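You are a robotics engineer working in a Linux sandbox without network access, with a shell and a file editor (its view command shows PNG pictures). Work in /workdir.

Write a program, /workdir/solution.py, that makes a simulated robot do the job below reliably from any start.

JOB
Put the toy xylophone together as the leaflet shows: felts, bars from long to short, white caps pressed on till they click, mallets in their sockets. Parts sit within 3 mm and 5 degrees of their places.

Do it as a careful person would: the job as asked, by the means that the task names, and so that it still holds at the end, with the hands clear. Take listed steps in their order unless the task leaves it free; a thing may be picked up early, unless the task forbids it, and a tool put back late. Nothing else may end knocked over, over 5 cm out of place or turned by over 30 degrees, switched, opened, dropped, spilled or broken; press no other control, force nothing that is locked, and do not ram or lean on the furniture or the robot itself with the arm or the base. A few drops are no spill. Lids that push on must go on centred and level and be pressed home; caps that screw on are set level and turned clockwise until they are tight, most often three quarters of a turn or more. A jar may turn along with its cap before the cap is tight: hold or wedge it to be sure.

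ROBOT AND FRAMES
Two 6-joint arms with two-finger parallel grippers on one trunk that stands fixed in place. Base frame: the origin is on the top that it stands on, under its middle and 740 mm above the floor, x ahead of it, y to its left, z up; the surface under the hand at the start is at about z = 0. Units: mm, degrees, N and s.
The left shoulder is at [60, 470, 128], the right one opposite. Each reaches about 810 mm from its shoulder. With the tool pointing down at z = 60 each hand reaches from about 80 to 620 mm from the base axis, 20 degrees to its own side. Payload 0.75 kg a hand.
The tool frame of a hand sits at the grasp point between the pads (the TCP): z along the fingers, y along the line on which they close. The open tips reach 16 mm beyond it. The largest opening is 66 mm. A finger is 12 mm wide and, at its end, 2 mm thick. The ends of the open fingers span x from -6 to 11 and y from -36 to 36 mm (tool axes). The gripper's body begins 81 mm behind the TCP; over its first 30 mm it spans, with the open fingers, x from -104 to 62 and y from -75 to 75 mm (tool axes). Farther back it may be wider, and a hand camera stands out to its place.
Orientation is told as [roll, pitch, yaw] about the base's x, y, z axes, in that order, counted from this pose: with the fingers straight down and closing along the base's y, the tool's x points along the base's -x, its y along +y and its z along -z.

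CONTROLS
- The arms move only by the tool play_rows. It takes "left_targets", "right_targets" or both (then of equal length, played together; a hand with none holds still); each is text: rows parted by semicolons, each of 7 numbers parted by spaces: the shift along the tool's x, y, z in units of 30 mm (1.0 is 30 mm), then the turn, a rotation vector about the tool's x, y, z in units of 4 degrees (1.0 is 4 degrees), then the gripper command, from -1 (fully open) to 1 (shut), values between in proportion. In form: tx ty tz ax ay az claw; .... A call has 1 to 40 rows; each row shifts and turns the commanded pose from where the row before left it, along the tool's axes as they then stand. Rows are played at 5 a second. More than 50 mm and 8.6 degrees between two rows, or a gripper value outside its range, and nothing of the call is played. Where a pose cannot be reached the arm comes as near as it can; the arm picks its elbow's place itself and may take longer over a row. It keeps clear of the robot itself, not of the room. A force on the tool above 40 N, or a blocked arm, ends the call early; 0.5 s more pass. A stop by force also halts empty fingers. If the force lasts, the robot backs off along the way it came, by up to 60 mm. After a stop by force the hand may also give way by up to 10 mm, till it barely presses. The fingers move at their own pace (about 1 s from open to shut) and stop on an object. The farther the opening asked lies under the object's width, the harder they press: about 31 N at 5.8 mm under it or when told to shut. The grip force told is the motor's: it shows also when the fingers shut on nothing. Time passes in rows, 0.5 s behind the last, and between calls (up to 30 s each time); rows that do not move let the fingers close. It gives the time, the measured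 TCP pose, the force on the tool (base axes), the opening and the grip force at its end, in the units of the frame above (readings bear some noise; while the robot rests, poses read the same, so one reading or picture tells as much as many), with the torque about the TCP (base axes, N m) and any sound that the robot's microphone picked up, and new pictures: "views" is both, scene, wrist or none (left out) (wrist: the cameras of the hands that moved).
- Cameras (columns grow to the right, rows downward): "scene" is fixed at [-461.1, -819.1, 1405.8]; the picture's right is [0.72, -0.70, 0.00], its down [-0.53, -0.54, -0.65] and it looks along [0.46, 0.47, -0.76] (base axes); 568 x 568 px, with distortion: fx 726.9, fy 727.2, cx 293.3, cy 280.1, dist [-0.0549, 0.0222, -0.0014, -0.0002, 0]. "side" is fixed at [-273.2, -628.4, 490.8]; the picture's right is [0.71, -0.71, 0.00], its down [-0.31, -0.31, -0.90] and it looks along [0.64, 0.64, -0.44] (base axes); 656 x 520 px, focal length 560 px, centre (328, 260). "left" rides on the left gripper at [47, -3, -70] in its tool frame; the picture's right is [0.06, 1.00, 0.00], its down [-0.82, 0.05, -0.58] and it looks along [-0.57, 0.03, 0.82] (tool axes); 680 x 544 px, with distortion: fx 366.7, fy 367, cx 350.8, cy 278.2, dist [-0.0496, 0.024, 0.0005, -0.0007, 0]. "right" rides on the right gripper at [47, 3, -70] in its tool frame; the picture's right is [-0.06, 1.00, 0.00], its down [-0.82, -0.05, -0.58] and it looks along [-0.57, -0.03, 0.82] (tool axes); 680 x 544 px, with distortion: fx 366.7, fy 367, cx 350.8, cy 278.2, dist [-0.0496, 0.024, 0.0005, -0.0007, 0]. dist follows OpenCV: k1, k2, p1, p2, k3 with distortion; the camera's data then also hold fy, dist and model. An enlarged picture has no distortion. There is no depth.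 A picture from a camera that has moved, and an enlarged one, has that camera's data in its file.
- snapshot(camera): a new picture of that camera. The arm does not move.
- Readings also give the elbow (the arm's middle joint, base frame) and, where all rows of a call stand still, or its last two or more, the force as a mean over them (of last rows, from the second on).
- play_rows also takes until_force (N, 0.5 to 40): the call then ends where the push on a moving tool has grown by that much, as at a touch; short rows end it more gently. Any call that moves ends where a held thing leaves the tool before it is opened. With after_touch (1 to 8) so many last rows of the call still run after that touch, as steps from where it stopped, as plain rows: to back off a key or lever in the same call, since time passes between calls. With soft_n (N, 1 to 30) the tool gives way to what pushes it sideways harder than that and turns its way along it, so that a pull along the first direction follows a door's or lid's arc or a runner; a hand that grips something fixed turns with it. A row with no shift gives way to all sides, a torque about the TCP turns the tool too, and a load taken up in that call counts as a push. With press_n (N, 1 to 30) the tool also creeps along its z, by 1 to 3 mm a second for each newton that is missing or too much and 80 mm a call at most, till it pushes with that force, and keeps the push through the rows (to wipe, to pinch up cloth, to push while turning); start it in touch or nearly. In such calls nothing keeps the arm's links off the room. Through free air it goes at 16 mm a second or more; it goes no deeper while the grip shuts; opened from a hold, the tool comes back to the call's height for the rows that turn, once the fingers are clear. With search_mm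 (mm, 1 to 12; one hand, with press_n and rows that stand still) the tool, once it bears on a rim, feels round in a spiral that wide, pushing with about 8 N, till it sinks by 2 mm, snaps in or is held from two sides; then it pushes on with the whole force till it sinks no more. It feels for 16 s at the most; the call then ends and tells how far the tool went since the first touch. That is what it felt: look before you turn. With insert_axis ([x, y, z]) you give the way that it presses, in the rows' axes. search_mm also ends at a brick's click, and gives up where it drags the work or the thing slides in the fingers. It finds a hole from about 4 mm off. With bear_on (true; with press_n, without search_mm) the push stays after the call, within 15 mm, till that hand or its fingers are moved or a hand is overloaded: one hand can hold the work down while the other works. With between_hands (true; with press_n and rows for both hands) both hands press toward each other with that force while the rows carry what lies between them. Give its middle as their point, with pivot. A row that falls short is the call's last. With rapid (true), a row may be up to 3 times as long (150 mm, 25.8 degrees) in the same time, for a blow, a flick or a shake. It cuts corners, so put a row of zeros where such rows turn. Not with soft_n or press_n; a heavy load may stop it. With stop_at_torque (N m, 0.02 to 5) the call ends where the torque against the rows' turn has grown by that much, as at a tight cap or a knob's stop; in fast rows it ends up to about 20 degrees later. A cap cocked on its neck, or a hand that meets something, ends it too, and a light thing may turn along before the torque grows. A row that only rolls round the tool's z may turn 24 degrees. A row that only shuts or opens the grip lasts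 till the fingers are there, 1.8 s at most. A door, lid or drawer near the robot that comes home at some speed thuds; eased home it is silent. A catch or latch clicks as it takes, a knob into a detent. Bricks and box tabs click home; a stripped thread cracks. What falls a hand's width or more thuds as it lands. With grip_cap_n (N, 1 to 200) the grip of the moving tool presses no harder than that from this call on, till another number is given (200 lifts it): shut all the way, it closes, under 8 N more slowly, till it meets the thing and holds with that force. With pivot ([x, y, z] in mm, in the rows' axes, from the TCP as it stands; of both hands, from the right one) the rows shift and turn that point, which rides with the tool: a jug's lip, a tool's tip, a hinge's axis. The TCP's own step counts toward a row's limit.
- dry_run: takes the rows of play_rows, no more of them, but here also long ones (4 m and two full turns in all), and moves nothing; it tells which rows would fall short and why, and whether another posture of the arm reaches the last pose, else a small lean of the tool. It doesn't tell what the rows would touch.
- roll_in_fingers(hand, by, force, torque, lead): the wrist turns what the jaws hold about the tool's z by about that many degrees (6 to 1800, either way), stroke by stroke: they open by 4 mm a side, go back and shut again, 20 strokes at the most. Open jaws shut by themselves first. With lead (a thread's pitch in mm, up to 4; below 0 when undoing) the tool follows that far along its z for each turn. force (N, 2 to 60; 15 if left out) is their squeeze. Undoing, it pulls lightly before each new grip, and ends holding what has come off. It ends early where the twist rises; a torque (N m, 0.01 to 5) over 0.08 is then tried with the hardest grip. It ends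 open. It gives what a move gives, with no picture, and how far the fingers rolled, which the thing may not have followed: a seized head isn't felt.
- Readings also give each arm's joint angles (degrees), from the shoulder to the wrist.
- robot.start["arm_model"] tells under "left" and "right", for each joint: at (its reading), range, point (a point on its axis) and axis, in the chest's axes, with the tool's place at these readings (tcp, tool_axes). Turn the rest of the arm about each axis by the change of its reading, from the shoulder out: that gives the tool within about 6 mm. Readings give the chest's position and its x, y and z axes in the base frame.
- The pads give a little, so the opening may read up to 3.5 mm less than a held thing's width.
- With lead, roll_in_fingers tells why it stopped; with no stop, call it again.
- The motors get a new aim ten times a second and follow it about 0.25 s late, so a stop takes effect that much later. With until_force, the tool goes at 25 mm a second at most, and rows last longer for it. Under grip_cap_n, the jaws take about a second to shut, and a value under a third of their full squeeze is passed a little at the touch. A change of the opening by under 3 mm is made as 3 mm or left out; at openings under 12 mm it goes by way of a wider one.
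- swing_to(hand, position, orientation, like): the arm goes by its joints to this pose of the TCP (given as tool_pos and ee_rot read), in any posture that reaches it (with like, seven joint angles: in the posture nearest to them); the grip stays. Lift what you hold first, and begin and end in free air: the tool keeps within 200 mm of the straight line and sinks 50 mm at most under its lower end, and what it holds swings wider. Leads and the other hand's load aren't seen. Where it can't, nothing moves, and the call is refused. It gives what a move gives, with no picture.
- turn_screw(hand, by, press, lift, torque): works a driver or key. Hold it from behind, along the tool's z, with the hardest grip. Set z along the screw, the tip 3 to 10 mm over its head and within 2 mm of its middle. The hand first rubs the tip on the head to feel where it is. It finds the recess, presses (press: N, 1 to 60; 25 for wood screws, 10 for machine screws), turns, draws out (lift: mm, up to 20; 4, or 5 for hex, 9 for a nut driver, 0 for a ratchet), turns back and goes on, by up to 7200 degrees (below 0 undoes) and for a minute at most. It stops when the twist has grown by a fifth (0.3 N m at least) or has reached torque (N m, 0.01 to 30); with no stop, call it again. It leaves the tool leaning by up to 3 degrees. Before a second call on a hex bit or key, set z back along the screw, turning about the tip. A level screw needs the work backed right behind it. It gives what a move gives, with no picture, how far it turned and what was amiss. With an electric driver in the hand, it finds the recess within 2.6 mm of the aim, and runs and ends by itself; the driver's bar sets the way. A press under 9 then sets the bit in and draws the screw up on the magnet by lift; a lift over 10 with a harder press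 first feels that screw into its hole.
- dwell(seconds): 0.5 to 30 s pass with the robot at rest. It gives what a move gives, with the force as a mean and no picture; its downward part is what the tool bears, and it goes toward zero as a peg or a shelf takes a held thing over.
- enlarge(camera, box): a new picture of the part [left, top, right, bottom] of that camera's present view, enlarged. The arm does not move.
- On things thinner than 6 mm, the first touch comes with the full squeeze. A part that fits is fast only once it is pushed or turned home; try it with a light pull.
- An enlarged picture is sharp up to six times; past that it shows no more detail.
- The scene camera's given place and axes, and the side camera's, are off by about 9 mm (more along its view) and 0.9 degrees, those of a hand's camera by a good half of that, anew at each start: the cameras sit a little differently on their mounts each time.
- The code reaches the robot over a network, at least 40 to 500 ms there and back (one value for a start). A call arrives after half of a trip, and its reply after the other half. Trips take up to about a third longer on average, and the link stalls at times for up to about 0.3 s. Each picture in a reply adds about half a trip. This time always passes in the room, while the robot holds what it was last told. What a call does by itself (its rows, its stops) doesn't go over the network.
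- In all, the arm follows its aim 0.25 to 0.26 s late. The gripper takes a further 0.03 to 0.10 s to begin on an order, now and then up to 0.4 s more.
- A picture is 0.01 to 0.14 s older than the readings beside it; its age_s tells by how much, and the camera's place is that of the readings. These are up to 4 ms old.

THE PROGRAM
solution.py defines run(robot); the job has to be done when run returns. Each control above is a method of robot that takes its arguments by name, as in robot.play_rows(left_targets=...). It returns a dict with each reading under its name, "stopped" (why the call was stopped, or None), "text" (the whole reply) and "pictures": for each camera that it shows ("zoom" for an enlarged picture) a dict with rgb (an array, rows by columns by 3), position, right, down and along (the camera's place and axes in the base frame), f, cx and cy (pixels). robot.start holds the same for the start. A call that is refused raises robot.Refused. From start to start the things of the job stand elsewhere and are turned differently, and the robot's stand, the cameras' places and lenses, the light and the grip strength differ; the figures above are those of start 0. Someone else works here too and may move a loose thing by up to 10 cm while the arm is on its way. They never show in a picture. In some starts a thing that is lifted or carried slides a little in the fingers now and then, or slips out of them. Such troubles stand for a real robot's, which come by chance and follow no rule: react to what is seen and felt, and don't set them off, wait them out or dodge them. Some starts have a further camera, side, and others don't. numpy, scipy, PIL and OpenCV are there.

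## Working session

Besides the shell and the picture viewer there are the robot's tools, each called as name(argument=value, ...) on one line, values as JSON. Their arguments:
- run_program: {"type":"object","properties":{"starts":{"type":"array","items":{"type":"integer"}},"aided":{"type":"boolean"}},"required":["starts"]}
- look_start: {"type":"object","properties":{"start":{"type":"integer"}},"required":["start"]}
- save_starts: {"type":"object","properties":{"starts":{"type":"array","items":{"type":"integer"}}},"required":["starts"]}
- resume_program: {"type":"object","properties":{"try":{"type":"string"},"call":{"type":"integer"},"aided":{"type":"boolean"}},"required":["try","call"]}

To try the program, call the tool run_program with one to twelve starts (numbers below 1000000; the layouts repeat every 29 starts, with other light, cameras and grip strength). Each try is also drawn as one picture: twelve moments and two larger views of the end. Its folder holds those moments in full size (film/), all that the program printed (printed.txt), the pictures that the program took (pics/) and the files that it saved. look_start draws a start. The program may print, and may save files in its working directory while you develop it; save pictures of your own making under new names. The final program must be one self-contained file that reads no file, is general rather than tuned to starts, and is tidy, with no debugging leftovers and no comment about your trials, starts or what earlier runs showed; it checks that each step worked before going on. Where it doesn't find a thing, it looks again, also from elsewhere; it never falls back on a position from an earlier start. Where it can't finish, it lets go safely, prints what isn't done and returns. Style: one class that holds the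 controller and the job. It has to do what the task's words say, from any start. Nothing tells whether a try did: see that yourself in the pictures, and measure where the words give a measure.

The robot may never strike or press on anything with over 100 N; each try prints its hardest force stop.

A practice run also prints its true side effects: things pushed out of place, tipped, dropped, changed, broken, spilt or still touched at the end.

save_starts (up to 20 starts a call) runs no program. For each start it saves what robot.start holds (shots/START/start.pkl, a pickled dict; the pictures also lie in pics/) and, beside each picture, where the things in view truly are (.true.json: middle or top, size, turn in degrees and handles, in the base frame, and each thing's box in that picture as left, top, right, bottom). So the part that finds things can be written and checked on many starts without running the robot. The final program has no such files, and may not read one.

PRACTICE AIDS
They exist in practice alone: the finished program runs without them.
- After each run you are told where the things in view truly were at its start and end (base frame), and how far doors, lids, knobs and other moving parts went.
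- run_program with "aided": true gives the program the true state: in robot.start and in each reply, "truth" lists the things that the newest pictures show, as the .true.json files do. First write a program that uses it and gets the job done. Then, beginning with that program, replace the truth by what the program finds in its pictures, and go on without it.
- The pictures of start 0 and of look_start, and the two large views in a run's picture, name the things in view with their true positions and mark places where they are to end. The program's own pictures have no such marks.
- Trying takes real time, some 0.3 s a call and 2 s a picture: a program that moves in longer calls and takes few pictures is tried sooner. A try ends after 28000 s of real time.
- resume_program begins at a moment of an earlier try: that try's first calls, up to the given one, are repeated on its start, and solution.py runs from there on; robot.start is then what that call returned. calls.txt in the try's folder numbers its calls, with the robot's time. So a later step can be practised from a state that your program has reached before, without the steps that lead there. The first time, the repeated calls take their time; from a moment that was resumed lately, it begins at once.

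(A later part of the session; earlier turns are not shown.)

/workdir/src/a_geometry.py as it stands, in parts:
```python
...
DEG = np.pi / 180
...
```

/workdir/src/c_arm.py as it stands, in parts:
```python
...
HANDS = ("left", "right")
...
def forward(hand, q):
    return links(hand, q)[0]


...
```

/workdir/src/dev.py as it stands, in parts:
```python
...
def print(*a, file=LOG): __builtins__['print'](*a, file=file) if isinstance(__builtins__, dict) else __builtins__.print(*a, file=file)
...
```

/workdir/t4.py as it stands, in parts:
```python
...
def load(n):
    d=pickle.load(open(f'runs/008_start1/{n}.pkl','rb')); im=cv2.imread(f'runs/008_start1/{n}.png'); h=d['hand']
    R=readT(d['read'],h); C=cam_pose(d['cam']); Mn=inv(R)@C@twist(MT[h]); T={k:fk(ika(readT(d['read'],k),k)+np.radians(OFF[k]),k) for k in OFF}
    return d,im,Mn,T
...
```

run_program(starts=[1,8,14,26])

```text
start 1: the program ran to its end; ended at 226 s after 186 calls; force stops 0; side effects: xylo felt1 is still touched; picture: runs/019_start1/film.png
truly, at the start (base frame, mm): xylophone frame middle [343.0, 26.0, 28.0], turned -94.0 degrees; felt strip middle [459.0, 27.0, 13.0], turned -89.0 degrees; felt strip middle [507.0, 27.0, 13.0], turned -89.0 degrees; red xylophone bar middle [631.0, -299.0, 5.0], turned -47.0 degrees; orange xylophone bar middle [589.0, 480.0, 5.0], turned -117.0 degrees; yellow xylophone bar middle [159.0, -27.0, 5.0], turned -98.0 degrees; green xylophone bar middle [224.0, 313.0, 5.0], turned 160.0 degrees; teal xylophone bar middle [314.0, 483.0, 5.0], turned -39.0 degrees; blue xylophone bar middle [106.0, -258.0, 5.0], turned -119.0 degrees; purple xylophone bar middle [165.0, 112.0, 5.0], turned -172.0 degrees; pink xylophone bar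 middle [300.0, -326.0, 5.0], turned 86.0 degrees; wooden mallet middle [468.0, -241.0, 15.0], turned 180.0 degrees; wooden mallet middle [512.0, -241.0, 15.0], turned 0.0 degrees; pin cap middle [400.0, 480.0, 7.0], turned -128.0 degrees; pin cap middle [446.0, 202.0, 7.0], turned 172.0 degrees; pin cap middle [223.0, 187.0, 7.0], turned -65.0 degrees
truly, at the end (base frame, mm): xylophone frame middle [343.0, 26.0, 28.0], turned -94.0 degrees; felt strip middle [304.0, 43.0, 33.0], turned -91.0 degrees; felt strip middle [218.0, 438.0, 264.0], turned 179.0 degrees; red xylophone bar middle [631.0, -299.0, 5.0], turned -47.0 degrees; orange xylophone bar middle [589.0, 480.0, 5.0], turned -117.0 degrees; yellow xylophone bar middle [159.0, -27.0, 5.0], turned -98.0 degrees; green xylophone bar middle [224.0, 313.0, 5.0], turned 160.0 degrees; teal xylophone bar middle [314.0, 483.0, 5.0], turned -39.0 degrees; blue xylophone bar middle [106.0, -258.0, 5.0], turned -119.0 degrees; purple xylophone bar middle [165.0, 112.0, 5.0], turned -172.0 degrees; pink xylophone bar middle [300.0, -326.0, 5.0], turned 86.0 degrees; wooden mallet middle [468.0, -241.0, 15.0], turned 180.0 degrees; wooden mallet middle [512.0, -241.0, 15.0], turned 0.0 degrees; pin cap middle [400.0, 480.0, 7.0], turned -128.0 degrees; pin cap middle [446.0, 202.0, 7.0], turned 172.0 degrees; pin cap middle [223.0, 187.0, 7.0], turned -65.0 degrees
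done 1

start 8: the program ran to its end; ended at 1513 s after 1479 calls; force stops 2, the hardest at 49 N; side effects: xylo mallet0 is still touched; picture: runs/019_start8/film.png
truly, at the start (base frame, mm): xylophone frame middle [340.0, 121.0, 28.0], turned 93.0 degrees; felt strip middle [455.0, 156.0, 13.0], turned -92.0 degrees; felt strip middle [503.0, 154.0, 13.0], turned -92.0 degrees; red xylophone bar middle [227.0, -150.0, 5.0], turned -157.0 degrees; orange xylophone bar middle [239.0, 377.0, 5.0], turned -8.0 degrees; yellow xylophone bar middle [633.0, -191.0, 5.0], turned 172.0 degrees; green xylophone bar middle [108.0, 181.0, 5.0], turned -127.0 degrees; teal xylophone bar middle [543.0, 473.0, 5.0], turned 92.0 degrees; blue xylophone bar middle [93.0, 27.0, 5.0], turned -97.0 degrees; purple xylophone bar middle [394.0, 533.0, 5.0], turned -68.0 degrees; pink xylophone bar middle [373.0, -207.0, 5.0], turned -80.0 degrees; wooden mallet middle [454.0, -118.0, 15.0], turned -173.0 degrees; wooden mallet middle [498.0, -113.0, 15.0], turned 7.0 degrees; pin cap middle [243.0, 509.0, 7.0], turned -11.0 degrees; pin cap middle [530.0, 617.0, 7.0], turned 53.0 degrees; pin cap middle [397.0, 400.0, 7.0], turned 165.0 degrees
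truly, at the end (base frame, mm): xylophone frame middle [333.0, 161.0, 28.0], turned 101.0 degrees; felt strip middle [297.0, 138.0, 33.0], turned 98.0 degrees; felt strip middle [376.0, 153.0, 33.0], turned -76.0 degrees; red xylophone bar middle [361.0, 17.0, 40.0], turned -169.0 degrees; orange xylophone bar middle [354.0, 55.0, 40.0], turned -169.0 degrees; yellow xylophone bar middle [347.0, 92.0, 40.0], turned -169.0 degrees; green xylophone bar middle [340.0, 129.0, 40.0], turned 11.0 degrees; teal xylophone bar middle [333.0, 166.0, 40.0], turned -170.0 degrees; blue xylophone bar middle [326.0, 202.0, 40.0], turned 11.0 degrees; purple xylophone bar middle [318.0, 240.0, 40.0], turned -170.0 degrees; pink xylophone bar middle [311.0, 277.0, 40.0], turned 11.0 degrees; wooden mallet middle [254.0, 441.0, 294.0], turned -144.0 degrees; wooden mallet middle [328.0, 320.0, 89.0], turned -82.0 degrees; pin cap middle [361.0, 210.0, 53.0], turned 105.0 degrees; pin cap middle [342.0, 284.0, 53.0], turned -88.0 degrees; pin cap middle [389.0, 99.0, 53.0], turned -12.0 degrees
done 18

start 14: the program ran to its end; ended at 506 s after 416 calls; force stops 0; side effects: none; picture: runs/019_start14/film.png
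truly, at the start (base frame, mm): xylophone frame middle [280.0, -12.0, 28.0], turned -90.0 degrees; felt strip middle [412.0, 10.0, 13.0], turned -87.0 degrees; felt strip middle [459.0, 12.0, 13.0], turned -87.0 degrees; red xylophone bar middle [269.0, -355.0, 5.0], turned -93.0 degrees; orange xylophone bar middle [319.0, 287.0, 5.0], turned -82.0 degrees; yellow xylophone bar middle [172.0, -337.0, 5.0], turned -88.0 degrees; green xylophone bar middle [27.0, 328.0, 5.0], turned 22.0 degrees; teal xylophone bar middle [278.0, 452.0, 5.0], turned -15.0 degrees; blue xylophone bar middle [52.0, -146.0, 5.0], turned -12.0 degrees; purple xylophone bar middle [166.0, 24.0, 5.0], turned -98.0 degrees; pink xylophone bar middle [332.0, -409.0, 5.0], turned -72.0 degrees; wooden mallet middle [420.0, -291.0, 15.0], turned -177.0 degrees; wooden mallet middle [465.0, -288.0, 15.0], turned 3.0 degrees; pin cap middle [457.0, 321.0, 7.0], turned -101.0 degrees; pin cap middle [391.0, 381.0, 7.0], turned -75.0 degrees; pin cap middle [257.0, 316.0, 7.0], turned 24.0 degrees
truly, at the end (base frame, mm): xylophone frame middle [280.0, -12.0, 28.0], turned -90.0 degrees; felt strip middle [240.0, 2.0, 33.0], turned -87.0 degrees; felt strip middle [321.0, 2.0, 33.0], turned -93.0 degrees; red xylophone bar middle [281.0, 136.0, 40.0], turned -180.0 degrees; orange xylophone bar middle [280.0, 97.0, 40.0], turned 0.0 degrees; yellow xylophone bar middle [280.0, 58.0, 40.0], turned 0.0 degrees; green xylophone bar middle [27.0, 328.0, 5.0], turned 22.0 degrees; teal xylophone bar middle [278.0, 452.0, 5.0], turned -15.0 degrees; blue xylophone bar middle [52.0, -146.0, 5.0], turned -12.0 degrees; purple xylophone bar middle [166.0, 24.0, 5.0], turned -98.0 degrees; pink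 xylophone bar middle [332.0, -409.0, 5.0], turned -72.0 degrees; wooden mallet middle [420.0, -291.0, 15.0], turned -177.0 degrees; wooden mallet middle [465.0, -288.0, 15.0], turned 3.0 degrees; pin cap middle [457.0, 321.0, 7.0], turned -101.0 degrees; pin cap middle [391.0, 381.0, 7.0], turned -75.0 degrees; pin cap middle [257.0, 316.0, 7.0], turned 24.0 degrees
done 5

start 26: the program ran to its end; ended at 287 s after 236 calls; force stops 0; side effects: xylo bar0 is still touched; picture: runs/019_start26/film.png
truly, at the start (base frame, mm): xylophone frame middle [278.0, 54.0, 28.0], turned 84.0 degrees; felt strip middle [458.0, 22.0, 13.0], turned -93.0 degrees; felt strip middle [506.0, 20.0, 13.0], turned -93.0 degrees; red xylophone bar middle [104.0, -183.0, 5.0], turned -172.0 degrees; orange xylophone bar middle [350.0, 344.0, 5.0], turned -90.0 degrees; yellow xylophone bar middle [365.0, -274.0, 5.0], turned -66.0 degrees; green xylophone bar middle [173.0, 311.0, 5.0], turned -5.0 degrees; teal xylophone bar middle [420.0, 381.0, 5.0], turned 98.0 degrees; blue xylophone bar middle [204.0, -371.0, 5.0], turned 142.0 degrees; purple xylophone bar middle [275.0, 326.0, 5.0], turned -91.0 degrees; pink xylophone bar middle [413.0, -440.0, 5.0], turned 151.0 degrees; wooden mallet middle [466.0, -240.0, 15.0], turned -178.0 degrees; wooden mallet middle [511.0, -238.0, 15.0], turned 2.0 degrees; pin cap middle [475.0, 309.0, 7.0], turned 58.0 degrees; pin cap middle [476.0, 521.0, 7.0], turned 158.0 degrees; pin cap middle [532.0, 333.0, 7.0], turned -61.0 degrees
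truly, at the end (base frame, mm): xylophone frame middle [278.0, 54.0, 28.0], turned 84.0 degrees; felt strip middle [237.0, 42.0, 33.0], turned -99.0 degrees; felt strip middle [317.0, 36.0, 33.0], turned -92.0 degrees; red xylophone bar middle [277.0, -442.0, 286.0], turned 0.0 degrees; orange xylophone bar middle [350.0, 344.0, 5.0], turned -90.0 degrees; yellow xylophone bar middle [365.0, -274.0, 5.0], turned -66.0 degrees; green xylophone bar middle [173.0, 311.0, 5.0], turned -5.0 degrees; teal xylophone bar middle [420.0, 381.0, 5.0], turned 98.0 degrees; blue xylophone bar middle [204.0, -371.0, 5.0], turned 142.0 degrees; purple xylophone bar middle [275.0, 326.0, 5.0], turned -91.0 degrees; pink xylophone bar middle [413.0, -440.0, 5.0], turned 151.0 degrees; wooden mallet middle [466.0, -240.0, 15.0], turned -178.0 degrees; wooden mallet middle [511.0, -238.0, 15.0], turned 2.0 degrees; pin cap middle [475.0, 309.0, 7.0], turned 58.0 degrees; pin cap middle [476.0, 521.0, 7.0], turned 158.0 degrees; pin cap middle [532.0, 333.0, 7.0], turned -61.0 degrees
done 2
```

```bash
cd /workdir && for s in 1 8 14 26; do echo == $s; grep -E "TROUBLE|END|pick_out|push_home|Traceback|Error|on withdrawing|survey" runs/019_start$s/log.txt | cut -c1-230 | head -24; done
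```

```text
== 1
survey [('felt 1', array([468.,  30.])), ('felt 2', array([516.,  32.])), ('red bar', array([ 640., -294.])), ('orange bar', array([590., 488.])), ('yellow bar', array([168., -28.])), ('green bar', array([228., 314.])), ('teal bar
  pick_out frame [36, 37, 38, 39] False (array([349.4,  28.2,   0. ]), array([-0.,  0.,  1.]))
  pick_out frame [40, 41, 42, 43, 44, 45, 46] False (array([349.4,  28.2,   0. ]), array([-0.,  0.,  1.]))
TROUBLE felt 2 call 177 pic 46 it is nowhere to be seen
TROUBLE in recover call 179 pic 46 refused: it found no way there; nothing moved
TROUBLE in recover call 180 pic 46 refused: it found no way there; nothing moved
TROUBLE in recover call 181 pic 46 refused: it found no way there; nothing moved
TROUBLE in recover call 182 pic 46 refused: it found no way there; nothing moved
TROUBLE in recover call 183 pic 46 refused: it found no way there; nothing moved
TROUBLE in recover call 184 pic 46 refused: it found no way there; nothing moved
on withdrawing: refused: it found no way there; nothing moved
END call 186 done 1
== 8
survey [('felt 1', array([506., 148.])), ('felt 2', array([458., 150.])), ('red bar', array([ 226., -152.])), ('orange bar', array([244., 374.])), ('yellow bar', array([ 630., -198.])), ('green bar', array([110., 182.])), ('teal b
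  push_home cap 8
TROUBLE mallet 1 call 1075 pic 115 it is not seen in its place
  pick_out mallet 1 [116, 117, 118, 119] False (array([357.6, 279.6,  70.1]), array([ 1.,  0., -0.]))
  pick_out mallet 1 [120, 121, 122, 123] False (array([357.6, 279.6,  70.1]), array([ 1.,  0., -0.]))
  pick_out mallet 1 [124, 125, 126, 127, 128, 129, 130, 131, 132, 133, 134, 135, 136, 137] True (array([ 448.9, -107.8,   21.5]), array([-0. ,  0.2,  1. ]))
  pick_out frame [144, 145, 146, 147] False (array([341.5, 118.8,   0. ]), array([0., 0., 1.]))
  pick_out frame [148, 149, 150, 151, 152, 153, 154] True (array([313.8, 116.9,  -0.6]), array([0., 0., 1.]))
TROUBLE mallet 1 call 1240 pic 155 stopped: stopped (left hand): the force on the tool passed its limit at 49 N (the readings are from after the stop); the commanded pose is now the measured one
  pick_out frame [160, 161, 162, 163] False (array([314.6, 117.5,   0. ]), array([0., 0., 1.]))
  pick_out frame [164, 165, 166, 167, 168, 169, 170] True (array([310.8, 124.1,  -1.4]), array([-0.,  0.,  1.]))
TROUBLE mallet 1 call 1318 pic 170 stopped: stopped (left hand): the force on the tool passed its limit at 44 N (the readings are from after the stop); the commanded pose is now the measured one
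  pick_out frame [184, 185, 186, 187] False (array([325.2, 149.7,   0. ]), array([0., 0., 1.]))
  pick_out frame [188, 189, 190, 191, 192, 193, 194] False (array([325.2, 149.7,   0. ]), array([0., 0., 1.]))
TROUBLE mallet 1 call 1472 pic 194 it is nowhere to be seen
TROUBLE in recover call 1474 pic 194 refused: it found no way there; nothing moved
TROUBLE in recover call 1475 pic 194 refused: it found no way there; nothing moved
TROUBLE in recover call 1476 pic 194 refused: it found no way there; nothing moved
TROUBLE in recover call 1477 pic 194 refused: it found no way there; nothing moved
on withdrawing: refused: it found no way there; nothing moved
END call 1479 done 18
== 14
survey [('felt 1', array([412.,  14.])), ('felt 2', array([462.,  14.])), ('red bar', array([ 270., -352.])), ('orange bar', array([320., 290.])), ('yellow bar', array([ 174., -334.])), ('green bar', array([ 26., 330.])), ('teal b
TROUBLE green bar call 356 pic 55 refused: it found no way there; nothing moved
TROUBLE green bar call 367 pic 57 refused: it found no way there; nothing moved
TROUBLE green bar call 378 pic 59 refused: it found no way there; nothing moved
TROUBLE green bar call 389 pic 61 refused: it found no way there; nothing moved
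TROUBLE green bar call 400 pic 63 refused: it found no way there; nothing moved
TROUBLE green bar call 411 pic 65 refused: it found no way there; nothing moved
END call 416 done 5
== 26
survey [('felt 1', array([510.,  20.])), ('felt 2', array([462.,  24.])), ('red bar', array([ 106., -182.])), ('orange bar', array([350., 344.])), ('yellow bar', array([ 370., -272.])), ('green bar', array([172., 312.])), ('teal b
  pick_out frame [40, 41, 42, 43] False (array([280.5,  54.6,   0. ]), array([0., 0., 1.]))
  pick_out frame [44, 45, 46, 47, 48, 49, 50] False (array([280.5,  54.6,   0. ]), array([0., 0., 1.]))
TROUBLE red bar call 227 pic 50 it is nowhere to be seen
TROUBLE in recover call 229 pic 50 refused: it found no way there; nothing moved
TROUBLE in recover call 230 pic 50 refused: it found no way there; nothing moved
TROUBLE in recover call 231 pic 50 refused: it found no way there; nothing moved
TROUBLE in recover call 232 pic 50 refused: it found no way there; nothing moved
TROUBLE in recover call 233 pic 50 refused: it found no way there; nothing moved
TROUBLE in recover call 234 pic 50 refused: it found no way there; nothing moved
on withdrawing: refused: it found no way there; nothing moved
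END call 236 done 2
```

```bash
cd /workdir && ls runs/019_start1 | head -30 | tr '\n' ' '; echo; sed -n '/PART 1 /,$p' runs/019_start1/log.txt | cut -c1-200 | head -50; tail -n 12 runs/019_start1/calls.txt | cut -c1-330
```

```text
calls.txt film film.png g0100.pkl g0122.pkl g0140.pkl log.txt p001.pkl p001.png p002.pkl p002.png p003.pkl p003.png p004.pkl p004.png p005.pkl p005.png p006.pkl p006.png p007.pkl p007.png p008.pkl p008.png p009.pkl p009.png p010.pkl p010.png p011.pkl p011.png p012.pkl 
PART 1 felt 2 call 128 t 163.2 17:03:03
  plan felt 2 left cost 7.4 lean 12 at [516.   32.   12.5] stop None
   fit 33 part  3 share 0.81 n 242 d [-0.1  0.  -1.4] [ 0.4  2.7 -0.2] sd [0.39 0.33 0.1  0.15 0.14 0.64]
   132 play_rows claw 0.12 w 28.5 F [7.3, -4.8, 5.5] [513.6 119.8 119.9]
   fit 34 part  3 share 0.81 n 307 d [-0. -0. -0.] [-0.1  0.1 -0.2] sd [0.4  0.25 0.06 0.11 0.09 0.51]
   glide left [511.4  98.9  27.3] entry 0 end -0.9 miss [-2.2  1.5] ang [ 0.45  0.86 -0.01] q [ -36.9   48.5   53.    -9.8   72.2 -122.7]
      z  [25.1 19.9 14.3  8.4  1.3 -0.9]
      lag [-5.4 -4.6 -4.2 -4.4 -8.1 -9. ]
      xy [1.5 0.5 0.5 0.4 2.2 2.6]
      Fz [3.7 4.8 4.3 4.7 1.2 0.1]
   141 play_rows claw 1.00 w 15.0 F [-1.4, 0.4, 1.9] [510.6  99.5  26.8]
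   fit 35 part  3 share 0.79 n 334 d [-0.   0.   0.2] [ 0.1 -0.2 -0.6] sd [0.68 0.23 0.05 0.08 0.07 0.43]
   fit 35 part  4 share 0.80 n 338 d [-0.1 -0.   0.2] [ 0.2 -0.3 -0.8] sd [1.33 0.23 0.05 0.08 0.08 0.45]
   fit 35 frame 3 share 0.55 n 163 d [0.3 0.  0. ] [-0.5  0.4 -0.4] sd [0.21 0.18 0.15 0.18 0.18 0.28]
   fit 35 frame 4 share 0.56 n 165 d [ 0.3 -0.   0. ] [-0.4  0.4 -0.4] sd [0.21 0.18 0.15 0.18 0.18 0.28]
   fit 35 frame 4 share 0.17 n 46 d [-0.1  0.1  0.1] [-5.  -1.9  1.3] sd [0.23 0.23 0.23 0.33 0.27 0.54]
   fit 35 frame 3 share 0.58 n 187 d [0.2 0.  0.4] [-0.3 -1.4  0.9] sd [0.21 0.2  0.09 0.2  0.13 0.23]
   fit 35 frame 3 share 0.51 n 171 d [ 0.3 -0.   0.1] [-0.2  1.  -2.5] sd [0.21 0.21 0.18 0.21 0.3  0.37]
  pick_out frame [36, 37, 38, 39] False (array([349.4,  28.2,   0. ]), array([-0.,  0.,  1.]))
  pick_out frame [40, 41, 42, 43, 44, 45, 46] False (array([349.4,  28.2,   0. ]), array([-0.,  0.,  1.]))
TROUBLE felt 2 call 177 pic 46 it is nowhere to be seen
felt 2: it is nowhere to be seen
  recover True 15.0 [330.2 230.4 340.5]
TROUBLE in recover call 179 pic 46 refused: it found no way there; nothing moved
felt 2: refused: it found no way there; nothing moved
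  recover True 15.0 [330.3 230.2 369.1]
TROUBLE in recover call 180 pic 46 refused: it found no way there; nothing moved
felt 2: refused: it found no way there; nothing moved
  recover True 15.0 [330.3 230.2 369.1]
TROUBLE in recover call 181 pic 46 refused: it found no way there; nothing moved
felt 2: refused: it found no way there; nothing moved
  recover True 15.0 [330.3 230.2 369.1]
TROUBLE in recover call 182 pic 46 refused: it found no way there; nothing moved
felt 2: refused: it found no way there; nothing moved
  recover True 15.0 [330.3 230.2 369.1]
TROUBLE in recover call 183 pic 46 refused: it found no way there; nothing moved
felt 2: refused: it found no way there; nothing moved
  recover True 15.0 [330.3 230.2 369.1]
TROUBLE in recover call 184 pic 46 refused: it found no way there; nothing moved
on withdrawing: refused: it found no way there; nothing moved
Not done: felt 2, red bar, orange bar, yellow bar, green bar, teal bar, blue bar, purple bar, pink bar, cap 1, cap 2, cap 3, cap 4, cap 5, cap 6, cap 7, cap 8, mallet 1, mallet 2
END call 186 done 1
169 210.6 s snapshot
170 212.2 s swing_to
171 212.3 s snapshot
172 213.9 s swing_to
173 214.0 s snapshot
174 215.5 s swing_to
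175 215.6 s snapshot
176 217.2 s swing_to
177 217.3 s snapshot
178 221.9 s swing_to
179 224.4 s swing_to
180 226.2 s swing_to
```

```bash
cd /workdir && cat src/c_arm.py; cat vw.py
```

```text
# ---------------------------------------------------------------- arms

HANDS = ("left", "right")
SIDE = dict(left=1, right=-1)
UPPER_ARM, FOREARM, WRIST = np.array([59.55, 0, 300]), 300.0, 199.8
FLANGE = np.array([[0, 0, 1.0], [0, 1, 0], [-1, 0, 0]])
LOWEST = np.array([-170, -98, 10, -170, -100, -170]) * DEG
HIGHEST = np.array([170, 66, 172, 170, 120, 170]) * DEG
# Sections of a finger: z, from x, to x, from y, to y (y counted from the pad).
FINGER = ((16.5, -2, 8.5, 0, 2), (-25, -18, 17, 3, 17), (-45, -28, 26.5, 5, 25), (-60, -26, 26, 3, 28))


def shoulder(hand):
    return np.array([60.0, 470 * SIDE[hand], 128])


def mirror(hand):
    """Signs between the robot's joint readings and right-handed angles."""
    return np.array([-SIDE[hand], 1, 1, -SIDE[hand], 1, -SIDE[hand]])


def links(hand, q):
    """The tool's pose, the elbow and the wrist at these joint angles."""
    upper = rot(z=q[0]) @ rot(y=q[1])
    lower = upper @ rot(y=q[2] - np.pi / 2)
    elbow = shoulder(hand) + upper @ UPPER_ARM
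    wrist = elbow + FOREARM * lower[:, 0]
    last = lower @ rot(x=q[3]) @ rot(y=q[4]) @ rot(x=q[5])
    return pose(last @ FLANGE, wrist + WRIST * last[:, 0]), elbow, wrist


def forward(hand, q):
    return links(hand, q)[0]


def backward(hand, tool):
    """Joint angles for a pose of the tool, with the elbow up; None if it is too far."""
    x, y, z = tool[:3, 3] - WRIST * tool[:3, 2] - shoulder(hand)
    out, span, upper = np.hypot(x, y), np.sqrt(x * x + y * y + z * z), norm(UPPER_ARM)
    bend = (upper ** 2 + span ** 2 - FOREARM ** 2) / (2 * upper * span)
    if abs(bend) > 1:
        return None
    rise = np.arctan2(z, out) + np.arccos(bend)
    slope = np.arctan2(z - upper * np.sin(rise), out - upper * np.cos(rise))
    waist, lift = np.arctan2(y, x), np.arctan2(UPPER_ARM[2], UPPER_ARM[0]) - rise
    rest = (rot(z=waist) @ rot(y=-slope)).T @ tool[:3, :3] @ FLANGE.T
    return np.array([waist, lift, np.pi / 2 - slope - lift, np.arctan2(rest[1, 0], -rest[2, 0]),
                     np.arccos(np.clip(rest[0, 0], -1, 1)), np.arctan2(rest[0, 1], rest[0, 2])])


def finger_corners(opening, side, grow=0.0):
    return np.concatenate([corners((x0 - grow, x1 + grow), side * (opening / 2 + np.array([y0 - grow, y1 + grow])),
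                                   (z + grow,)) for z, x0, x1, y0, y1 in FINGER])


@lru_cache
def hand_balls(opening):
    """Balls [x, y, z, radius] that cover the hand with some room to spare, in the tool's axes."""
    sections, balls = np.array(FINGER)[::-1], []
    for z in (16.5, 11, 4, -4, -14, -25, -36, -47, -60):
        x0, x1, y0, y1 = (np.interp(z, sections[:, 0], column) for column in sections[:, 1:].T)
        balls += [(x, side * (opening / 2 + y), z, min(5, (16.5 - z) / 9))
                  for x in (x0, (x0 + x1) / 2, x1) for y in (y0, y1) for side in (-1, 1)]
    balls += [(x, y, -84, 17) for x in (-16, 13) for y in np.linspace(-64, 64, 7)]
    balls += [(0, 0, -125, 52), (0, 0, -160, 52), (52, 0, -80, 20), (-85, 15, -113, 38), (-85, -15, -113, 38)]
    return np.array(balls)


def arm_balls(hand, q, carried):
    """Balls that cover the arm, and those that it carries, in the base frame."""
    tool, elbow, wrist = links(hand, q)
    corner = shoulder(hand) + rot(z=q[0]) @ rot(y=q[1]) @ (0, 0, UPPER_ARM[2])
    arm = np.r_[np.linspace(wrist, elbow, 7), np.linspace(corner, (corner + shoulder(hand)) / 2, 3)]
    return np.r_[put(tool, carried[:, :3]), arm], np.r_[carried[:, 3], np.full(len(arm), 48.0)]


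def clearance(hand, q, carried, solids):
    points, radii = arm_balls(hand, q, carried)
    return (gaps(points, solids) - radii[:, None]).min(0)


def shortest_way(nodes, roomy):
    """The shortest chain of postures from the first to the second along which all are roomy."""
    queue, reached = [(0.0, 0.0, [0, 0])], set()
    while queue:
        _, length, way = heapq.heappop(queue)
        first, last = nodes[way[-2]], nodes[way[-1]]
        steps = int(norm((last - first) * (600, 600, 450, 250, 250, 150)) / 14) + 2
        if way[-1] in reached or not all(map(roomy, np.linspace(first, last, steps))):
            continue
        if way[-1] == 1:
            return [nodes[index] for index in way[2:]]
        reached.add(way[-1])
        for index in set(range(len(nodes))) - reached:
            further = length + norm(nodes[index] - last) + 0.1
            heapq.heappush(queue, (further + norm(nodes[1] - nodes[index]), further, way + [index]))
    return None


def trailing(hand, q, change):
    """How far the command must lead each joint to bring it to q by this change."""
    reach = norm(forward(hand, q)[:2, 3] - shoulder(hand)[:2])
    rising = np.array([0.15, -0.1 - max(0, reach - 480) / 250, 0.05, 0.15, 0.2, 0.2])
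    falling = np.array([-0.15, -0.004 * reach, -0.75, -0.15, -0.3, -0.2])
    return (falling + (rising - falling) * np.clip(0.5 + change / (0.2 * DEG), 0, 1)) * DEG


def own_body():
    """The table and those parts of the robot that stand still."""
    def column(place, radius, top):
        return solid(np.r_[circle(radius, 0, place, 8), circle(radius, top, place, 8)])
    pole = solid(np.r_[circle(34, 60, (0, 0), 8), circle(34, 700, (-220, 0), 8)])
    feet = [column(shoulder(hand)[:2], *size) for hand in HANDS for size in ((106, 22), (62, 165))]
    return [np.array([[0, 0, 1.0, 0]]), column((0, 0), 58, 100), pole] + feet
import sys
from dv import *
def pv(f):
    d=pickle.load(open(f+'.pkl','rb')); v=Item(**d); v.rgb=cv2.imread(f+'.png')[:,:,::-1].copy(); v.free=free_pixels(v,v.mount@twist(v.errors[6:]))
    v.lab=cv2.GaussianBlur(cv2.cvtColor(np.float32(v.rgb)/255,cv2.COLOR_RGB2Lab),(0,0),.7); v.raw=tones(v.rgb)
    if v.usual is not None: v.tone=v.raw-table_tone(v,v.usual)
    v.fits=[(Item(**f[0]),)+f[1:] for f in v.fits]; return v
if __name__=='__main__':
    # vw.py scale cols run:pic[:x0,y0,x1,y1] ...
    sc=float(sys.argv[1]); cols=int(sys.argv[2]); ims=[]
    for a in sys.argv[3:]:
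        a=a.split(':'); v=pv(glob.glob(f'runs/{a[0]}')[0]+'/p%03d'%int(a[1])); best={}
        for f in v.fits:
            k=len(f[0].solids)
            if k not in best or f[3]>best[k][3]: best[k]=f
        im=overlay(v,[f[:3] for f in best.values()],sc)
        if len(a)>2: x0,y0,x1,y1=[int(int(t)*sc) for t in a[2].split(',')]; im=im[y0:y1,x0:x1].copy()
        cv2.putText(im,':'.join(a[:2])+' '+' '.join('%.2f'%f[3] for f in best.values()),(4,im.shape[0]-6),0,.45,(255,255,255)); ims.append(im)
    while len(ims)%cols: ims.append(ims[0]*0)
    cv2.imwrite('v/m.png',np.vstack([np.hstack(ims[i:i+cols]) for i in range(0,len(ims),cols)]))
```

```bash
cd /workdir && sed -n '/PART 5 /,$p' runs/019_start14/log.txt | cut -c1-200 | head -14; cat > t13.py <<'E'
from dv import *
for f in sys.argv[1:]:
    d=pickle.load(open(f,'rb'))
    for h in HANDS: print(f,h,d['aim'][h]/DEG, forward(h,d['aim'][h])[:3,3], forward(h,d['aim'][h])[:3,2].round(2))
E
sed -i '1i import sys' t13.py; cat dv.py | head -40; python t13.py runs/019_start14/t0356.pkl runs/019_start1/t0177.pkl runs/019_start1/send.pkl; python - <<'E'
import pickle
d=pickle.load(open('/workdir/shots/0/start.pkl','rb'))
for j in d['arm_model']['left']['joints'] if 'joints' in d['arm_model']['left'] else d['arm_model']['left']: print(j)
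E
```

```text
PART 5 green bar call 342 t 424.5 17:06:59
  plan green bar left cost 6.0 lean 30 at [ 26. 330.   5.] stop None
   fit 54 part  3 share 0.85 n 315 d [-0.   0.1  0.7] [-0.1 -2.3  0.9] sd [0.4  0.34 0.08 0.13 0.06 0.34]
   352 play_rows claw -0.21 w 39.6 F [-5.2, -4.7, -1.2] [-24.1 310.6  99.6]
   fit 55 part  3 share 0.85 n 342 d [ 0.  0. -0.] [0.  0.3 0.4] sd [0.39 0.25 0.05 0.11 0.05 0.18]
   glide left [ 21.9 326.2  19.6] entry 0 end 24.1 miss [-1.1 -1. ] ang [-0.36  0.42 -0.5 ] q [-126.    -9.2  145.2   15.7   69.1   20.3]
      z  [24.1 24.1]
      lag [0.6 6.6]
      xy [1.5 1.5]
      Fz [5.5 5.5]
TROUBLE green bar call 356 pic 55 refused: it found no way there; nothing moved
green bar: refused: it found no way there; nothing moved
  recover False 39.6 [ 20.9 325.3  43.8]
   357 play_rows claw -0.50 w 49.6 F [-0.5, 0.0, 0.7] [ 21.3 325.8  42.8]
import glob,json,pickle,time
for f in ('a_geometry','b_parts','c_arm','d_vision'): exec(open(f'/workdir/src/{f}.py').read())
np.set_printoptions(precision=2,suppress=True,linewidth=160)
def truth(n): return json.load(open(glob.glob(f'/workdir/shots/{n%29}/pics/*scene.true.json')[0]))['things']
def tpose(t,z=None): return flat(*t['centre'][:2],t['centre'][2] if z is None else z,t['yaw']*DEG)
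def loadview(f):
    d=pickle.load(open(f+'.pkl','rb')); c=d['cam']; h=d['hand']; r=d['read']; rgb=cv2.imread(f+'.png')[:,:,::-1].copy()
    T=pose(Rotation.from_euler('xyz',r[h+'_ee_rot'],degrees=True).as_matrix()@DOWN,r[h+'_tool_pos'])
    U,_,V=np.linalg.svd(np.array([c['right'],c['down'],c['along']]).T); eye=pose(U@V,c['position'])
    v=Item(hand=h,rgb=rgb,eye=eye,read=eye,mount=inv(T)@eye,q=backward(h,T),focal=np.array([c['f'],c.get('fy',c['f'])]),centre=np.array([c['cx'],c['cy']])-.5,dist=np.array(c.get('dist',[0]*5)),opening=r[h+'_grip_width'])
    v.lab=cv2.GaussianBlur(cv2.cvtColor(np.float32(rgb)/255,cv2.COLOR_RGB2Lab),(0,0),.7); v.free=free_pixels(v,v.mount); v.raw=tones(rgb); return v
def survey(n):
    V={h:[loadview(f'/workdir/runs/016_start{n}/{h}{k}') for k in range(7)] for h in HANDS}
    for h,vs in V.items():
        t=np.median(np.concatenate([v.raw[:150:3,::3].reshape(-1,3) for v in vs]),0)
        for v in vs: v.tone=v.raw-table_tone(v,t)
    return V
def show(plan):
    t=plan.tone+np.float32([4.55,.25,.28]); g=t[...,0]-(t[...,1]-t[...,2])/3
    return np.uint8(np.clip(np.exp(np.dstack([g-t[...,2],g,g+t[...,1]]))-8,0,255)*plan.seen[...,None])
def overlay(v,items,sc=1):
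    im=cv2.resize(v.rgb[:,:,::-1],None,fx=sc,fy=sc,interpolation=cv2.INTER_CUBIC).copy()
    for shape,at,others in items:
        P,_=outline_points(v,shape,at,others)
        for x,y in (project(v,put(inv(v.eye)@at,P))+.5)*sc-.5: im[int(round(y)),int(round(x))]=(255,255,0)
    return im
def calsurvey(n):
    E,at=pickle.load(open('/workdir/cal16.pkl','rb'))[n]; V=survey(n); A=V['left']+V['right']
    for v in A: v.eye=true_eye(v,E[v.hand]); v.free=free_pixels(v,v.mount@twist(E[v.hand][6:]))
    return A,at
NS=(0,1,2,3,5,8,12,14,16,20,24,26)
def job(f):
    import re
    exec(open('/workdir/src/e_job.py').read()+open('/workdir/src/f_plan.py').read()+open('/workdir/src/g_steps.py').read(),globals())
    class R: start=pickle.load(open('/workdir/shots/0/start.pkl','rb'))
    J=Assembler(R); fresh=J.parts; vars(J).update(pickle.load(open(f,'rb')))
    for p,g in zip(J.parts,fresh): vars(p).update({k:v for k,v in vars(g).items() if k not in('at','done','lost','clicked','pushed') or not hasattr(p,k)})
    return J
runs/019_start14/t0356.pkl left [-125.72   -7.66  145.59   15.89   67.77   19.2 ] [ 20.18 327.9   35.26] [ 0.44  0.18 -0.88]
runs/019_start14/t0356.pkl right [  9.41 -24.94 100.04  -4.81 104.09   2.59] [ 279.74 -450.03  303.15] [ 0.03 -0.08 -1.  ]
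runs/019_start1/t0177.pkl left [-42.31   4.53  61.92   0.33 113.23 161.15] [326.35 229.   342.41] [ 0.01  0.   -1.  ]
runs/019_start1/t0177.pkl right [  6.73 -25.46 100.68   1.16 106.87   7.68] [ 265.72 -441.82  301.39] [-0.04  0.02 -1.  ]
runs/019_start1/send.pkl left [ -8.35 -25.28 100.33   0.09 103.77  -5.38] [277.4  438.4  302.32] [ 0.02 -0.   -1.  ]
runs/019_start1/send.pkl right [  6.73 -25.46 100.68   1.16 106.87   7.68] [ 265.72 -441.82  301.39] [-0.04  0.02 -1.  ]
at
range
point
axis
slides
tcp
tool_axes
```

```bash
cd /workdir && python vw.py 0.75 3 019_start1:35 019_start1:36 019_start1:37 019_start26:39 019_start26:40 019_start26:41
```

```text
(no output)
```

View /workdir/v/m.png

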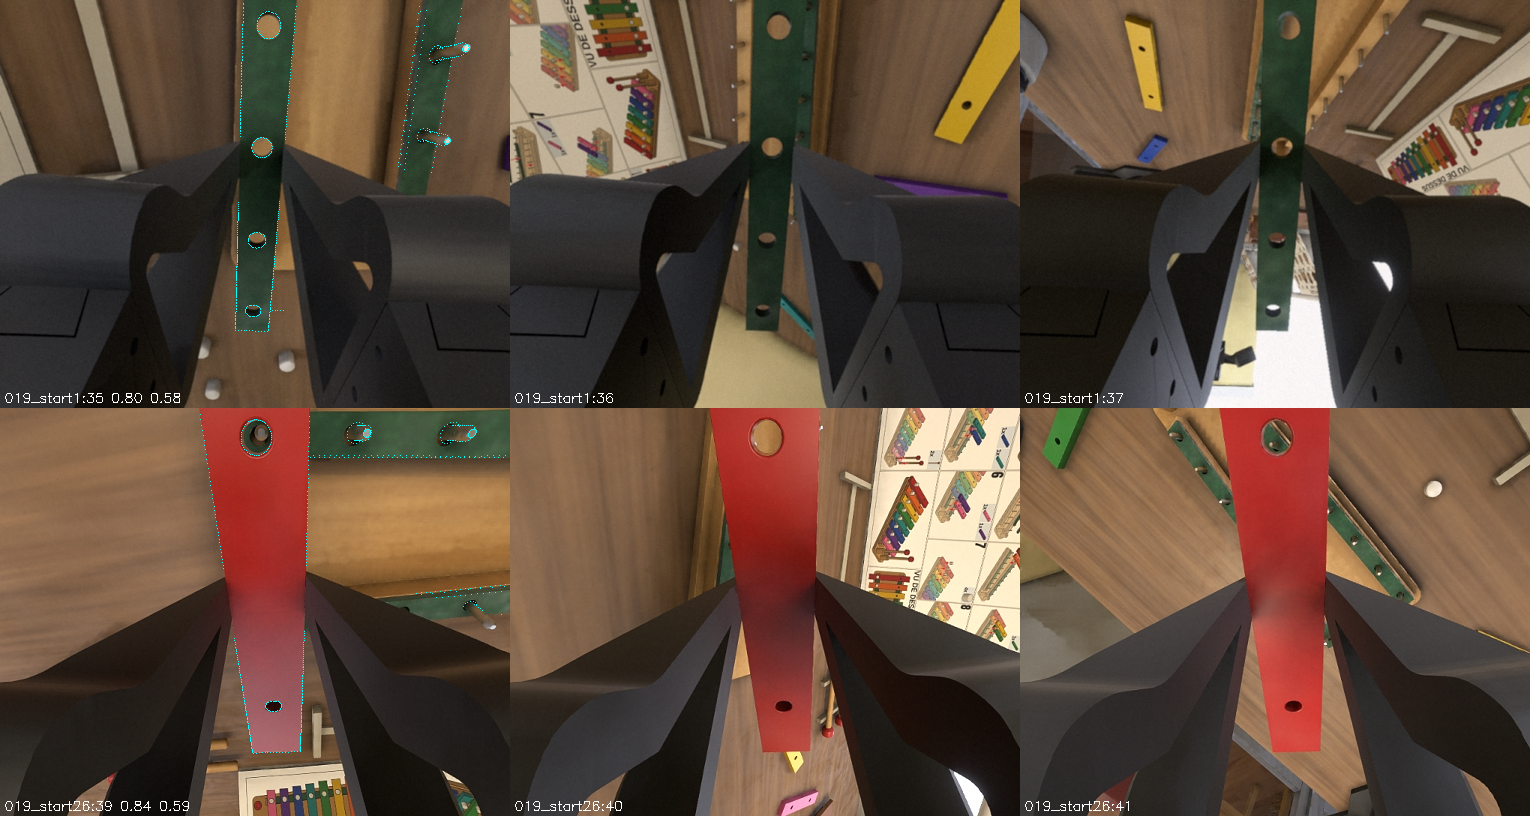

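```bash
cd /workdir && cat src/d_vision.py
```

```text
# ---------------------------------------------------------------- vision

CELL = 2.0
# Rounds of an edge fit: how far to search (pixels), and the ever tighter tolerances.
WIDE = ((30, (16, 11)), (16, (8, 5)), (8, (3, 2)), (4, (1.2, 0.8)))
NEAR = WIDE[1:]


def project(view, points):
    """Pixels of points that are given in the camera's axes."""
    x, y = (points[:, :2] / np.maximum(points[:, 2:], 1e-3)).T
    k1, k2, p1, p2 = view.dist[:4]
    square = np.minimum(x * x + y * y, 3)
    scale = 1 + k1 * square + k2 * square ** 2
    bent = np.c_[x * scale + 2 * p1 * x * y + p2 * (square + 2 * x * x),
                 y * scale + 2 * p2 * x * y + p1 * (square + 2 * y * y)]
    return bent * view.focal + view.centre


def in_sight(view, points):
    """Which points (in the camera's axes) lie in the picture and not behind a finger."""
    pixels = np.clip(project(view, points), 0, np.array(view.free.shape[::-1]) - 1).astype(int)
    return (points[:, 2] > 20) & view.free[pixels[:, 1], pixels[:, 0]]


def free_pixels(view, mount):
    free = np.zeros(view.rgb.shape[:2], np.uint8)
    free[4:-4, 4:-4] = 1
    for side in (-1, 1):
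        outline = project(view, put(inv(mount), finger_corners(view.opening, side, 0.7)))
        cv2.fillConvexPoly(free, cv2.convexHull(outline.astype(np.int32)), 0)
    return free > 0


def tones(rgb):
    red, green, blue = np.moveaxis(np.log(cv2.GaussianBlur(rgb.astype(np.float32), (0, 0), 0.8) + 8), 2, 0)
    return np.dstack([(red + green + blue) / 3, red - green, green - blue])


def table_tone(view, usual):
    """The table's tone in this picture; the exposure changes from one picture to the next."""
    tone = view.raw[view.free][::7]
    tone = tone[(norm(tone[:, 1:] - usual[1:]) < 0.1) & (abs(tone[:, 0] - usual[0]) < 0.6)]
    return np.median(tone, 0) if len(tone) > 500 else usual


def outline_points(view, shape, at, others):
    """Points on the shape's visible edges and silhouettes: places, directions, weights."""
    to_camera = inv(view.eye) @ at
    lines = [shape.edges]
    for points, weight in shape.rounds:
        local = put(to_camera, points)
        if local[:, 2].min() > 20:
            ring = cv2.convexHull(np.float32(local[:, :2] / local[:, 2:]), returnPoints=False)[:, 0]
            lines.append(rim(points[ring], weight).edges)
    lines = np.concatenate(lines)
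    begin, run = lines[:, :3], lines[:, 3:6] - lines[:, :3]
    depth = np.maximum(put(to_camera, begin + run / 2)[:, 2], 80)
    marks = np.r_[0, np.cumsum(norm(run) * view.focal[0] / depth * lines[:, 6])]
    where = np.interp(np.arange(1, marks[-1], min(4, max(1.5, marks[-1] / 600))), marks, np.arange(len(marks)))
    index = np.minimum(where.astype(int), len(lines) - 1)
    points, along = begin[index] + run[index] * (where - index)[:, None], unit(run[index])
    keep = np.flatnonzero(in_sight(view, put(to_camera, points)))
    solids = shape.solids + [placed(inv(at), faces) for faces in others]
    keep = keep[~hidden(inv(to_camera)[:3, 3], points[keep], solids)]
    return points[keep], along[keep]


def edges_near(view, pixels, across, reach):
    """Offsets and strengths of the best edges on a line across each pixel."""
    steps = np.arange(-reach - 1, reach + 1.01, 0.5)
    line = pixels[:, None] + steps[:, None] * across[:, None]
    aside = (across[:, ::-1] * (-1, 1))[:, None]
    left, middle, right = (cv2.remap(view.lab, np.float32(line + side * aside), None, cv2.INTER_LINEAR,
                                     borderMode=cv2.BORDER_REPLICATE) for side in (-1, 0, 1))
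    mean = (left + middle + right) / 3
    slope = norm(mean[:, 2:] - mean[:, :-2])
    before, here, after = slope[:, :-2], slope[:, 1:-1], slope[:, 2:]
    peaks = np.where((here >= before) & (here > after) & (here > 0.75 * norm(left - right)[:, 2:-2]), here, 0)
    fine = np.clip(0.25 * (before - after) / np.minimum(before - 2 * here + after, -1e-6), -0.5, 0.5)
    best = np.argsort(-peaks, 1)[:, :3 if reach < 10 else 5]
    strength = np.take_along_axis(peaks, best, 1)
    return (steps[2:-2][best] + np.take_along_axis(fine, best, 1),
            strength ** 2 / (strength ** 2 + 9) * (strength > 0.8))


def fit(view, shape, guess, spread, others=(), rounds=NEAR):
    """Moves a shape from its guessed pose onto the edges in a picture.

    Gives the pose, its covariance, the share of the outline that matched and how much of it did.
    """
    at, prior = guess, np.linalg.inv(spread)
    for reach, tolerances in rounds:
        points, along = outline_points(view, shape, at, others)
        if len(points) < 12:
            return Item(at=guess, spread=spread, share=0.0, count=0)
        to_camera = inv(view.eye) @ at
        pixels = project(view, put(to_camera, points))
        across = unit(project(view, put(to_camera, points + 0.1 * along)) - pixels)[:, ::-1] * (-1, 1)
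        offsets, strengths = edges_near(view, pixels, across, reach)
        for tolerance in np.repeat(tolerances, 2):
            to_camera = inv(view.eye) @ at
            local = put(to_camera, points)
            misses = offsets - ((project(view, local) - pixels) * across).sum(1)[:, None]
            weights = strengths * np.exp(-0.5 * (misses / tolerance) ** 2)
            weights /= weights.sum(1, keepdims=True) + 0.15
            pull = np.c_[across, -(across * local[:, :2]).sum(1) / local[:, 2]] * view.focal[0] / local[:, 2:]
            pull = pull @ to_camera[:3, :3]
            slopes = np.c_[np.cross(points, pull), pull] / tolerance / 2.5
            known = slopes.T @ (slopes * weights.sum(1)[:, None]) + prior
            push = slopes.T @ (weights * misses).sum(1) / tolerance / 2.5 - prior @ untwist(inv(guess) @ at)
            at = at @ twist(np.linalg.solve(known, push))
    return Item(at=at, eye=view.eye, spread=np.linalg.inv(known), share=weights.sum() / len(points), count=weights.sum())


def chart(views, low, high, solids=(), level=9.0):
    """The table from above, each cell from the nearest view: its corner and its colours."""
    xs, ys = np.meshgrid(np.arange(low[0], high[0], CELL), np.arange(low[1], high[1], CELL))
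    cells = np.c_[xs.ravel(), ys.ravel(), np.full(xs.size, level)]
    nearest, tone = np.full(xs.size, 900.0), np.zeros((xs.size, 3), np.float32)
    for view in views:
        local = put(inv(view.eye), cells)
        better = np.flatnonzero((norm(local) < nearest) & in_sight(view, local))
        better = better[~hidden(view.eye[:3, 3], cells[better], list(solids))]
        pixels = project(view, local[better]).round().astype(int)
        nearest[better], tone[better] = norm(local[better]), view.tone[pixels[:, 1], pixels[:, 0]]
    likes = {colour: np.float32(np.where(nearest < 900, like, 0.2)).reshape(xs.shape)
             for colour, like in likeness(tone).items()}
    smooth = cv2.blur(tone.reshape(xs.shape + (3,)), (3, 3))
    bare = (norm(smooth[..., 1:]) < 0.085) & (abs(smooth[..., 0]) < 0.6) & (nearest < 900).reshape(xs.shape)
    return Item(low=np.array(low), likes=likes, bare=bare, tone=tone.reshape(xs.shape+(3,)), seen=(nearest<900).reshape(xs.shape))


def likeness(tone):
    """How much each tone looks like each colour; a sheen pales a colour toward white."""
    white = np.array(COLOURS["white"][1:])
    hues, odds = tone[:, 1:] - white, {}
    for colour, (brightness, *hue) in COLOURS.items():
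        hue = np.array(hue) - white
        depth = np.clip(hues @ hue / (hue @ hue + 1e-6), *((0.65, 1.3) if norm(hue) > 0.45 else (0.95, 1.05)))
        apart = norm(hues - depth[:, None] * hue) / (0.05 + 0.07 * norm(hue))
        odds[colour] = np.exp(-0.5 * (apart ** 2 + ((tone[:, 0] - brightness) / 0.25) ** 2))
    total = sum(odds.values()) + 0.004
    return {colour: own / total for colour, own in odds.items()}


def matches(plan, part, count, least=0.2):
    """The poses at which the part's colours best fit a chart, with their scores."""
    half = int(max(max(abs(low), abs(high), wide) for _, low, high, wide in part.patches) / CELL * 1.1) + 7
    xs, ys = np.meshgrid(*[np.arange(-half, half + 1) * CELL] * 2)
    likes = [plan.likes[patch[0]] for patch in part.patches]
    yaws = np.arange(0, 360 if len(likes) > 1 or part.kind == "frame" else 180, 180 if part.kind == "cap" else 3) * DEG
    best, turns = np.full(likes[0].shape, -1, np.float32), np.zeros(likes[0].shape)
    for yaw in yaws:
        x, y = xs * np.cos(yaw) + ys * np.sin(yaw), ys * np.cos(yaw) - xs * np.sin(yaw)
        score = 1
        for like, (_, low, high, wide) in zip(likes, part.patches):
            out = np.maximum(np.maximum(low - x, x - high), abs(y) - wide)
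            inner, ring = out <= 0, (out > 3) & (out <= 11)
            kernel = np.float32(inner / inner.sum() - ring / ring.sum())
            score = np.minimum(score, cv2.filter2D(like, -1, kernel, borderType=cv2.BORDER_REPLICATE))
        if part.kind == "cap":
            around = cv2.filter2D(plan.likes["table"], -1, np.float32(ring / ring.sum()))
            score = np.minimum(score, np.minimum(1.3 * around, cv2.erode(likes[0], np.ones((2, 2)))))
        turns[score > best] = yaw
        best = np.maximum(best, score)
    found = []
    while len(found) < count and best.max() > least:
        row, column = np.unravel_index(best.argmax(), best.shape)
        at = flat(*(plan.low + CELL * np.array([column, row])), part.height, turns[row, column])
        found.append(Item(at=at, score=best.max()))
        low, high = min(patch[1] for patch in part.patches), max(patch[2] for patch in part.patches)
        claim = put(at, corners((1.6 * low - 8, 1.6 * high + 8), (-18, 18), (0,)))[:, :2]
        cv2.fillConvexPoly(best, cv2.convexHull(np.int32((claim - plan.low) / CELL)), -1)
    return found


def coloured(view, part, at):
    """How well the part's colours show where it is said to be, from 0 to 1."""
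    shares = []
    for colour, low, high, wide in part.patches:
        spots = corners(np.linspace(low + 4, high - 4, 15), (-0.6 * wide, 0.6 * wide), (min(wide / 3, 2.5),))
        local = put(inv(view.eye) @ at, spots)
        pixels = project(view, local[in_sight(view, local)]).round().astype(int)
        if len(pixels) > 5:
            shares.append(likeness(view.tone[pixels[:, 1], pixels[:, 0]])[colour].mean())
    return min(shares, default=0.0)


def pinned(view, part, guess, spread, others=(), rounds=WIDE):
    """The best fit from a guess; a frame is also tried the other way round and a pin further."""
    found = fit(view, part.shape, guess, spread, others, rounds)
    if part.kind == "frame" and rounds is WIDE:
        turned = fit(view, part.shape, guess @ flat(yaw=np.pi), spread, others, rounds)
        found = max(found, turned, key=lambda item: item.share)
        slid = [fit(view, part.shape, found.at @ flat(step), spread, others) for step in (-38, 38)]
        found = max([found] + slid, key=lambda item: item.share)
    return found


def postures(part, at):
    """The ways in which a part that shows at this pose may be lying."""
    if part.kind == "cap":
        tipped = [at @ flat(yaw=yaw * DEG) @ pose(rot(y=90 * DEG)) for yaw in range(0, 360, 30)]
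        return [at, at @ pose(rot(y=np.pi))] + tipped
    if part.kind == "frame":
        return [at]
    return [at, shifted(at, z=-8), shifted(at, z=8)] + [at @ pose(rot(y=slope * DEG)) for slope in (-12, 12)]


def agreed(views, part, guess, others):
    """Fits a part in one view after the other; gives how well they all agree, and its pose."""
    upright = flat(*guess[:3, 3])
    spread = doubt(guess, upright, *(((0.5, 0.5, 5), (10, 10, 2)) if part.kind == "frame" else
                                     ((3, 3, 12), (7, 7, 4)) if part.kind == "cap" else ((9, 9, 5), (9, 9, 7))))
    at, rounds, fits = guess, WIDE, []
    for view in views:
        found = pinned(view, part, at, spread, others, rounds)
        if found.count > 0:
            at, rounds, spread = found.at, NEAR, found.spread + doubt(found.at, upright, 0.4, 1.5)
            fits.append(found)
    if not fits or min(found.share for found in fits) < LOCKED - 0.1:
        return 0.0, None
    if part.kind != "frame" and max(coloured(view, part, at) for view in views) < 0.3:
        return 0.0, None
    return sum((found.share - LOCKED) * found.count for found in fits), at


def calibrated(sights, start):
    """Joint offsets and camera mounts of both arms, and the frame's place, from views of the frame."""
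    scale = np.r_[np.tile(np.r_[np.array([1.5, 0.6, 0.6, 3, 3, 3, 0.5, 0.5, 0.5]) * DEG, 5, 5, 5], 2), 50, 50, 0.3]
    whiten = [np.linalg.inv(np.linalg.cholesky(found.spread + doubt(found.at, found.eye, 0.12, 0.6)))
              for _, found in sights]
    seen = [inv(found.at) @ found.eye for _, found in sights]

    def unpack(values):
        values = values * scale
        errors = {hand: values[12 * i:12 * i + 12] for i, hand in enumerate(HANDS)}
        return errors, start @ flat(values[24], values[25], 0, values[26])

    def misses(values):
        errors, place = unpack(values)
        return [weight @ untwist(eye @ inv(true_eye(view, errors[view.hand])) @ place)
                for (view, _), eye, weight in zip(sights, seen, whiten)]

    best = least_squares(lambda values: np.concatenate(misses(values) + [values]), np.zeros(27))
    best = least_squares(lambda values: np.concatenate([miss / np.sqrt(1 + norm(miss) / 4) for miss in misses(values)]
                                                       + [values]), best.x)
    return (*unpack(best.x), norm(np.array(misses(best.x))))


def true_eye(view, errors):
    return forward(view.hand, view.q + errors[:6]) @ view.mount @ twist(errors[6:])
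```

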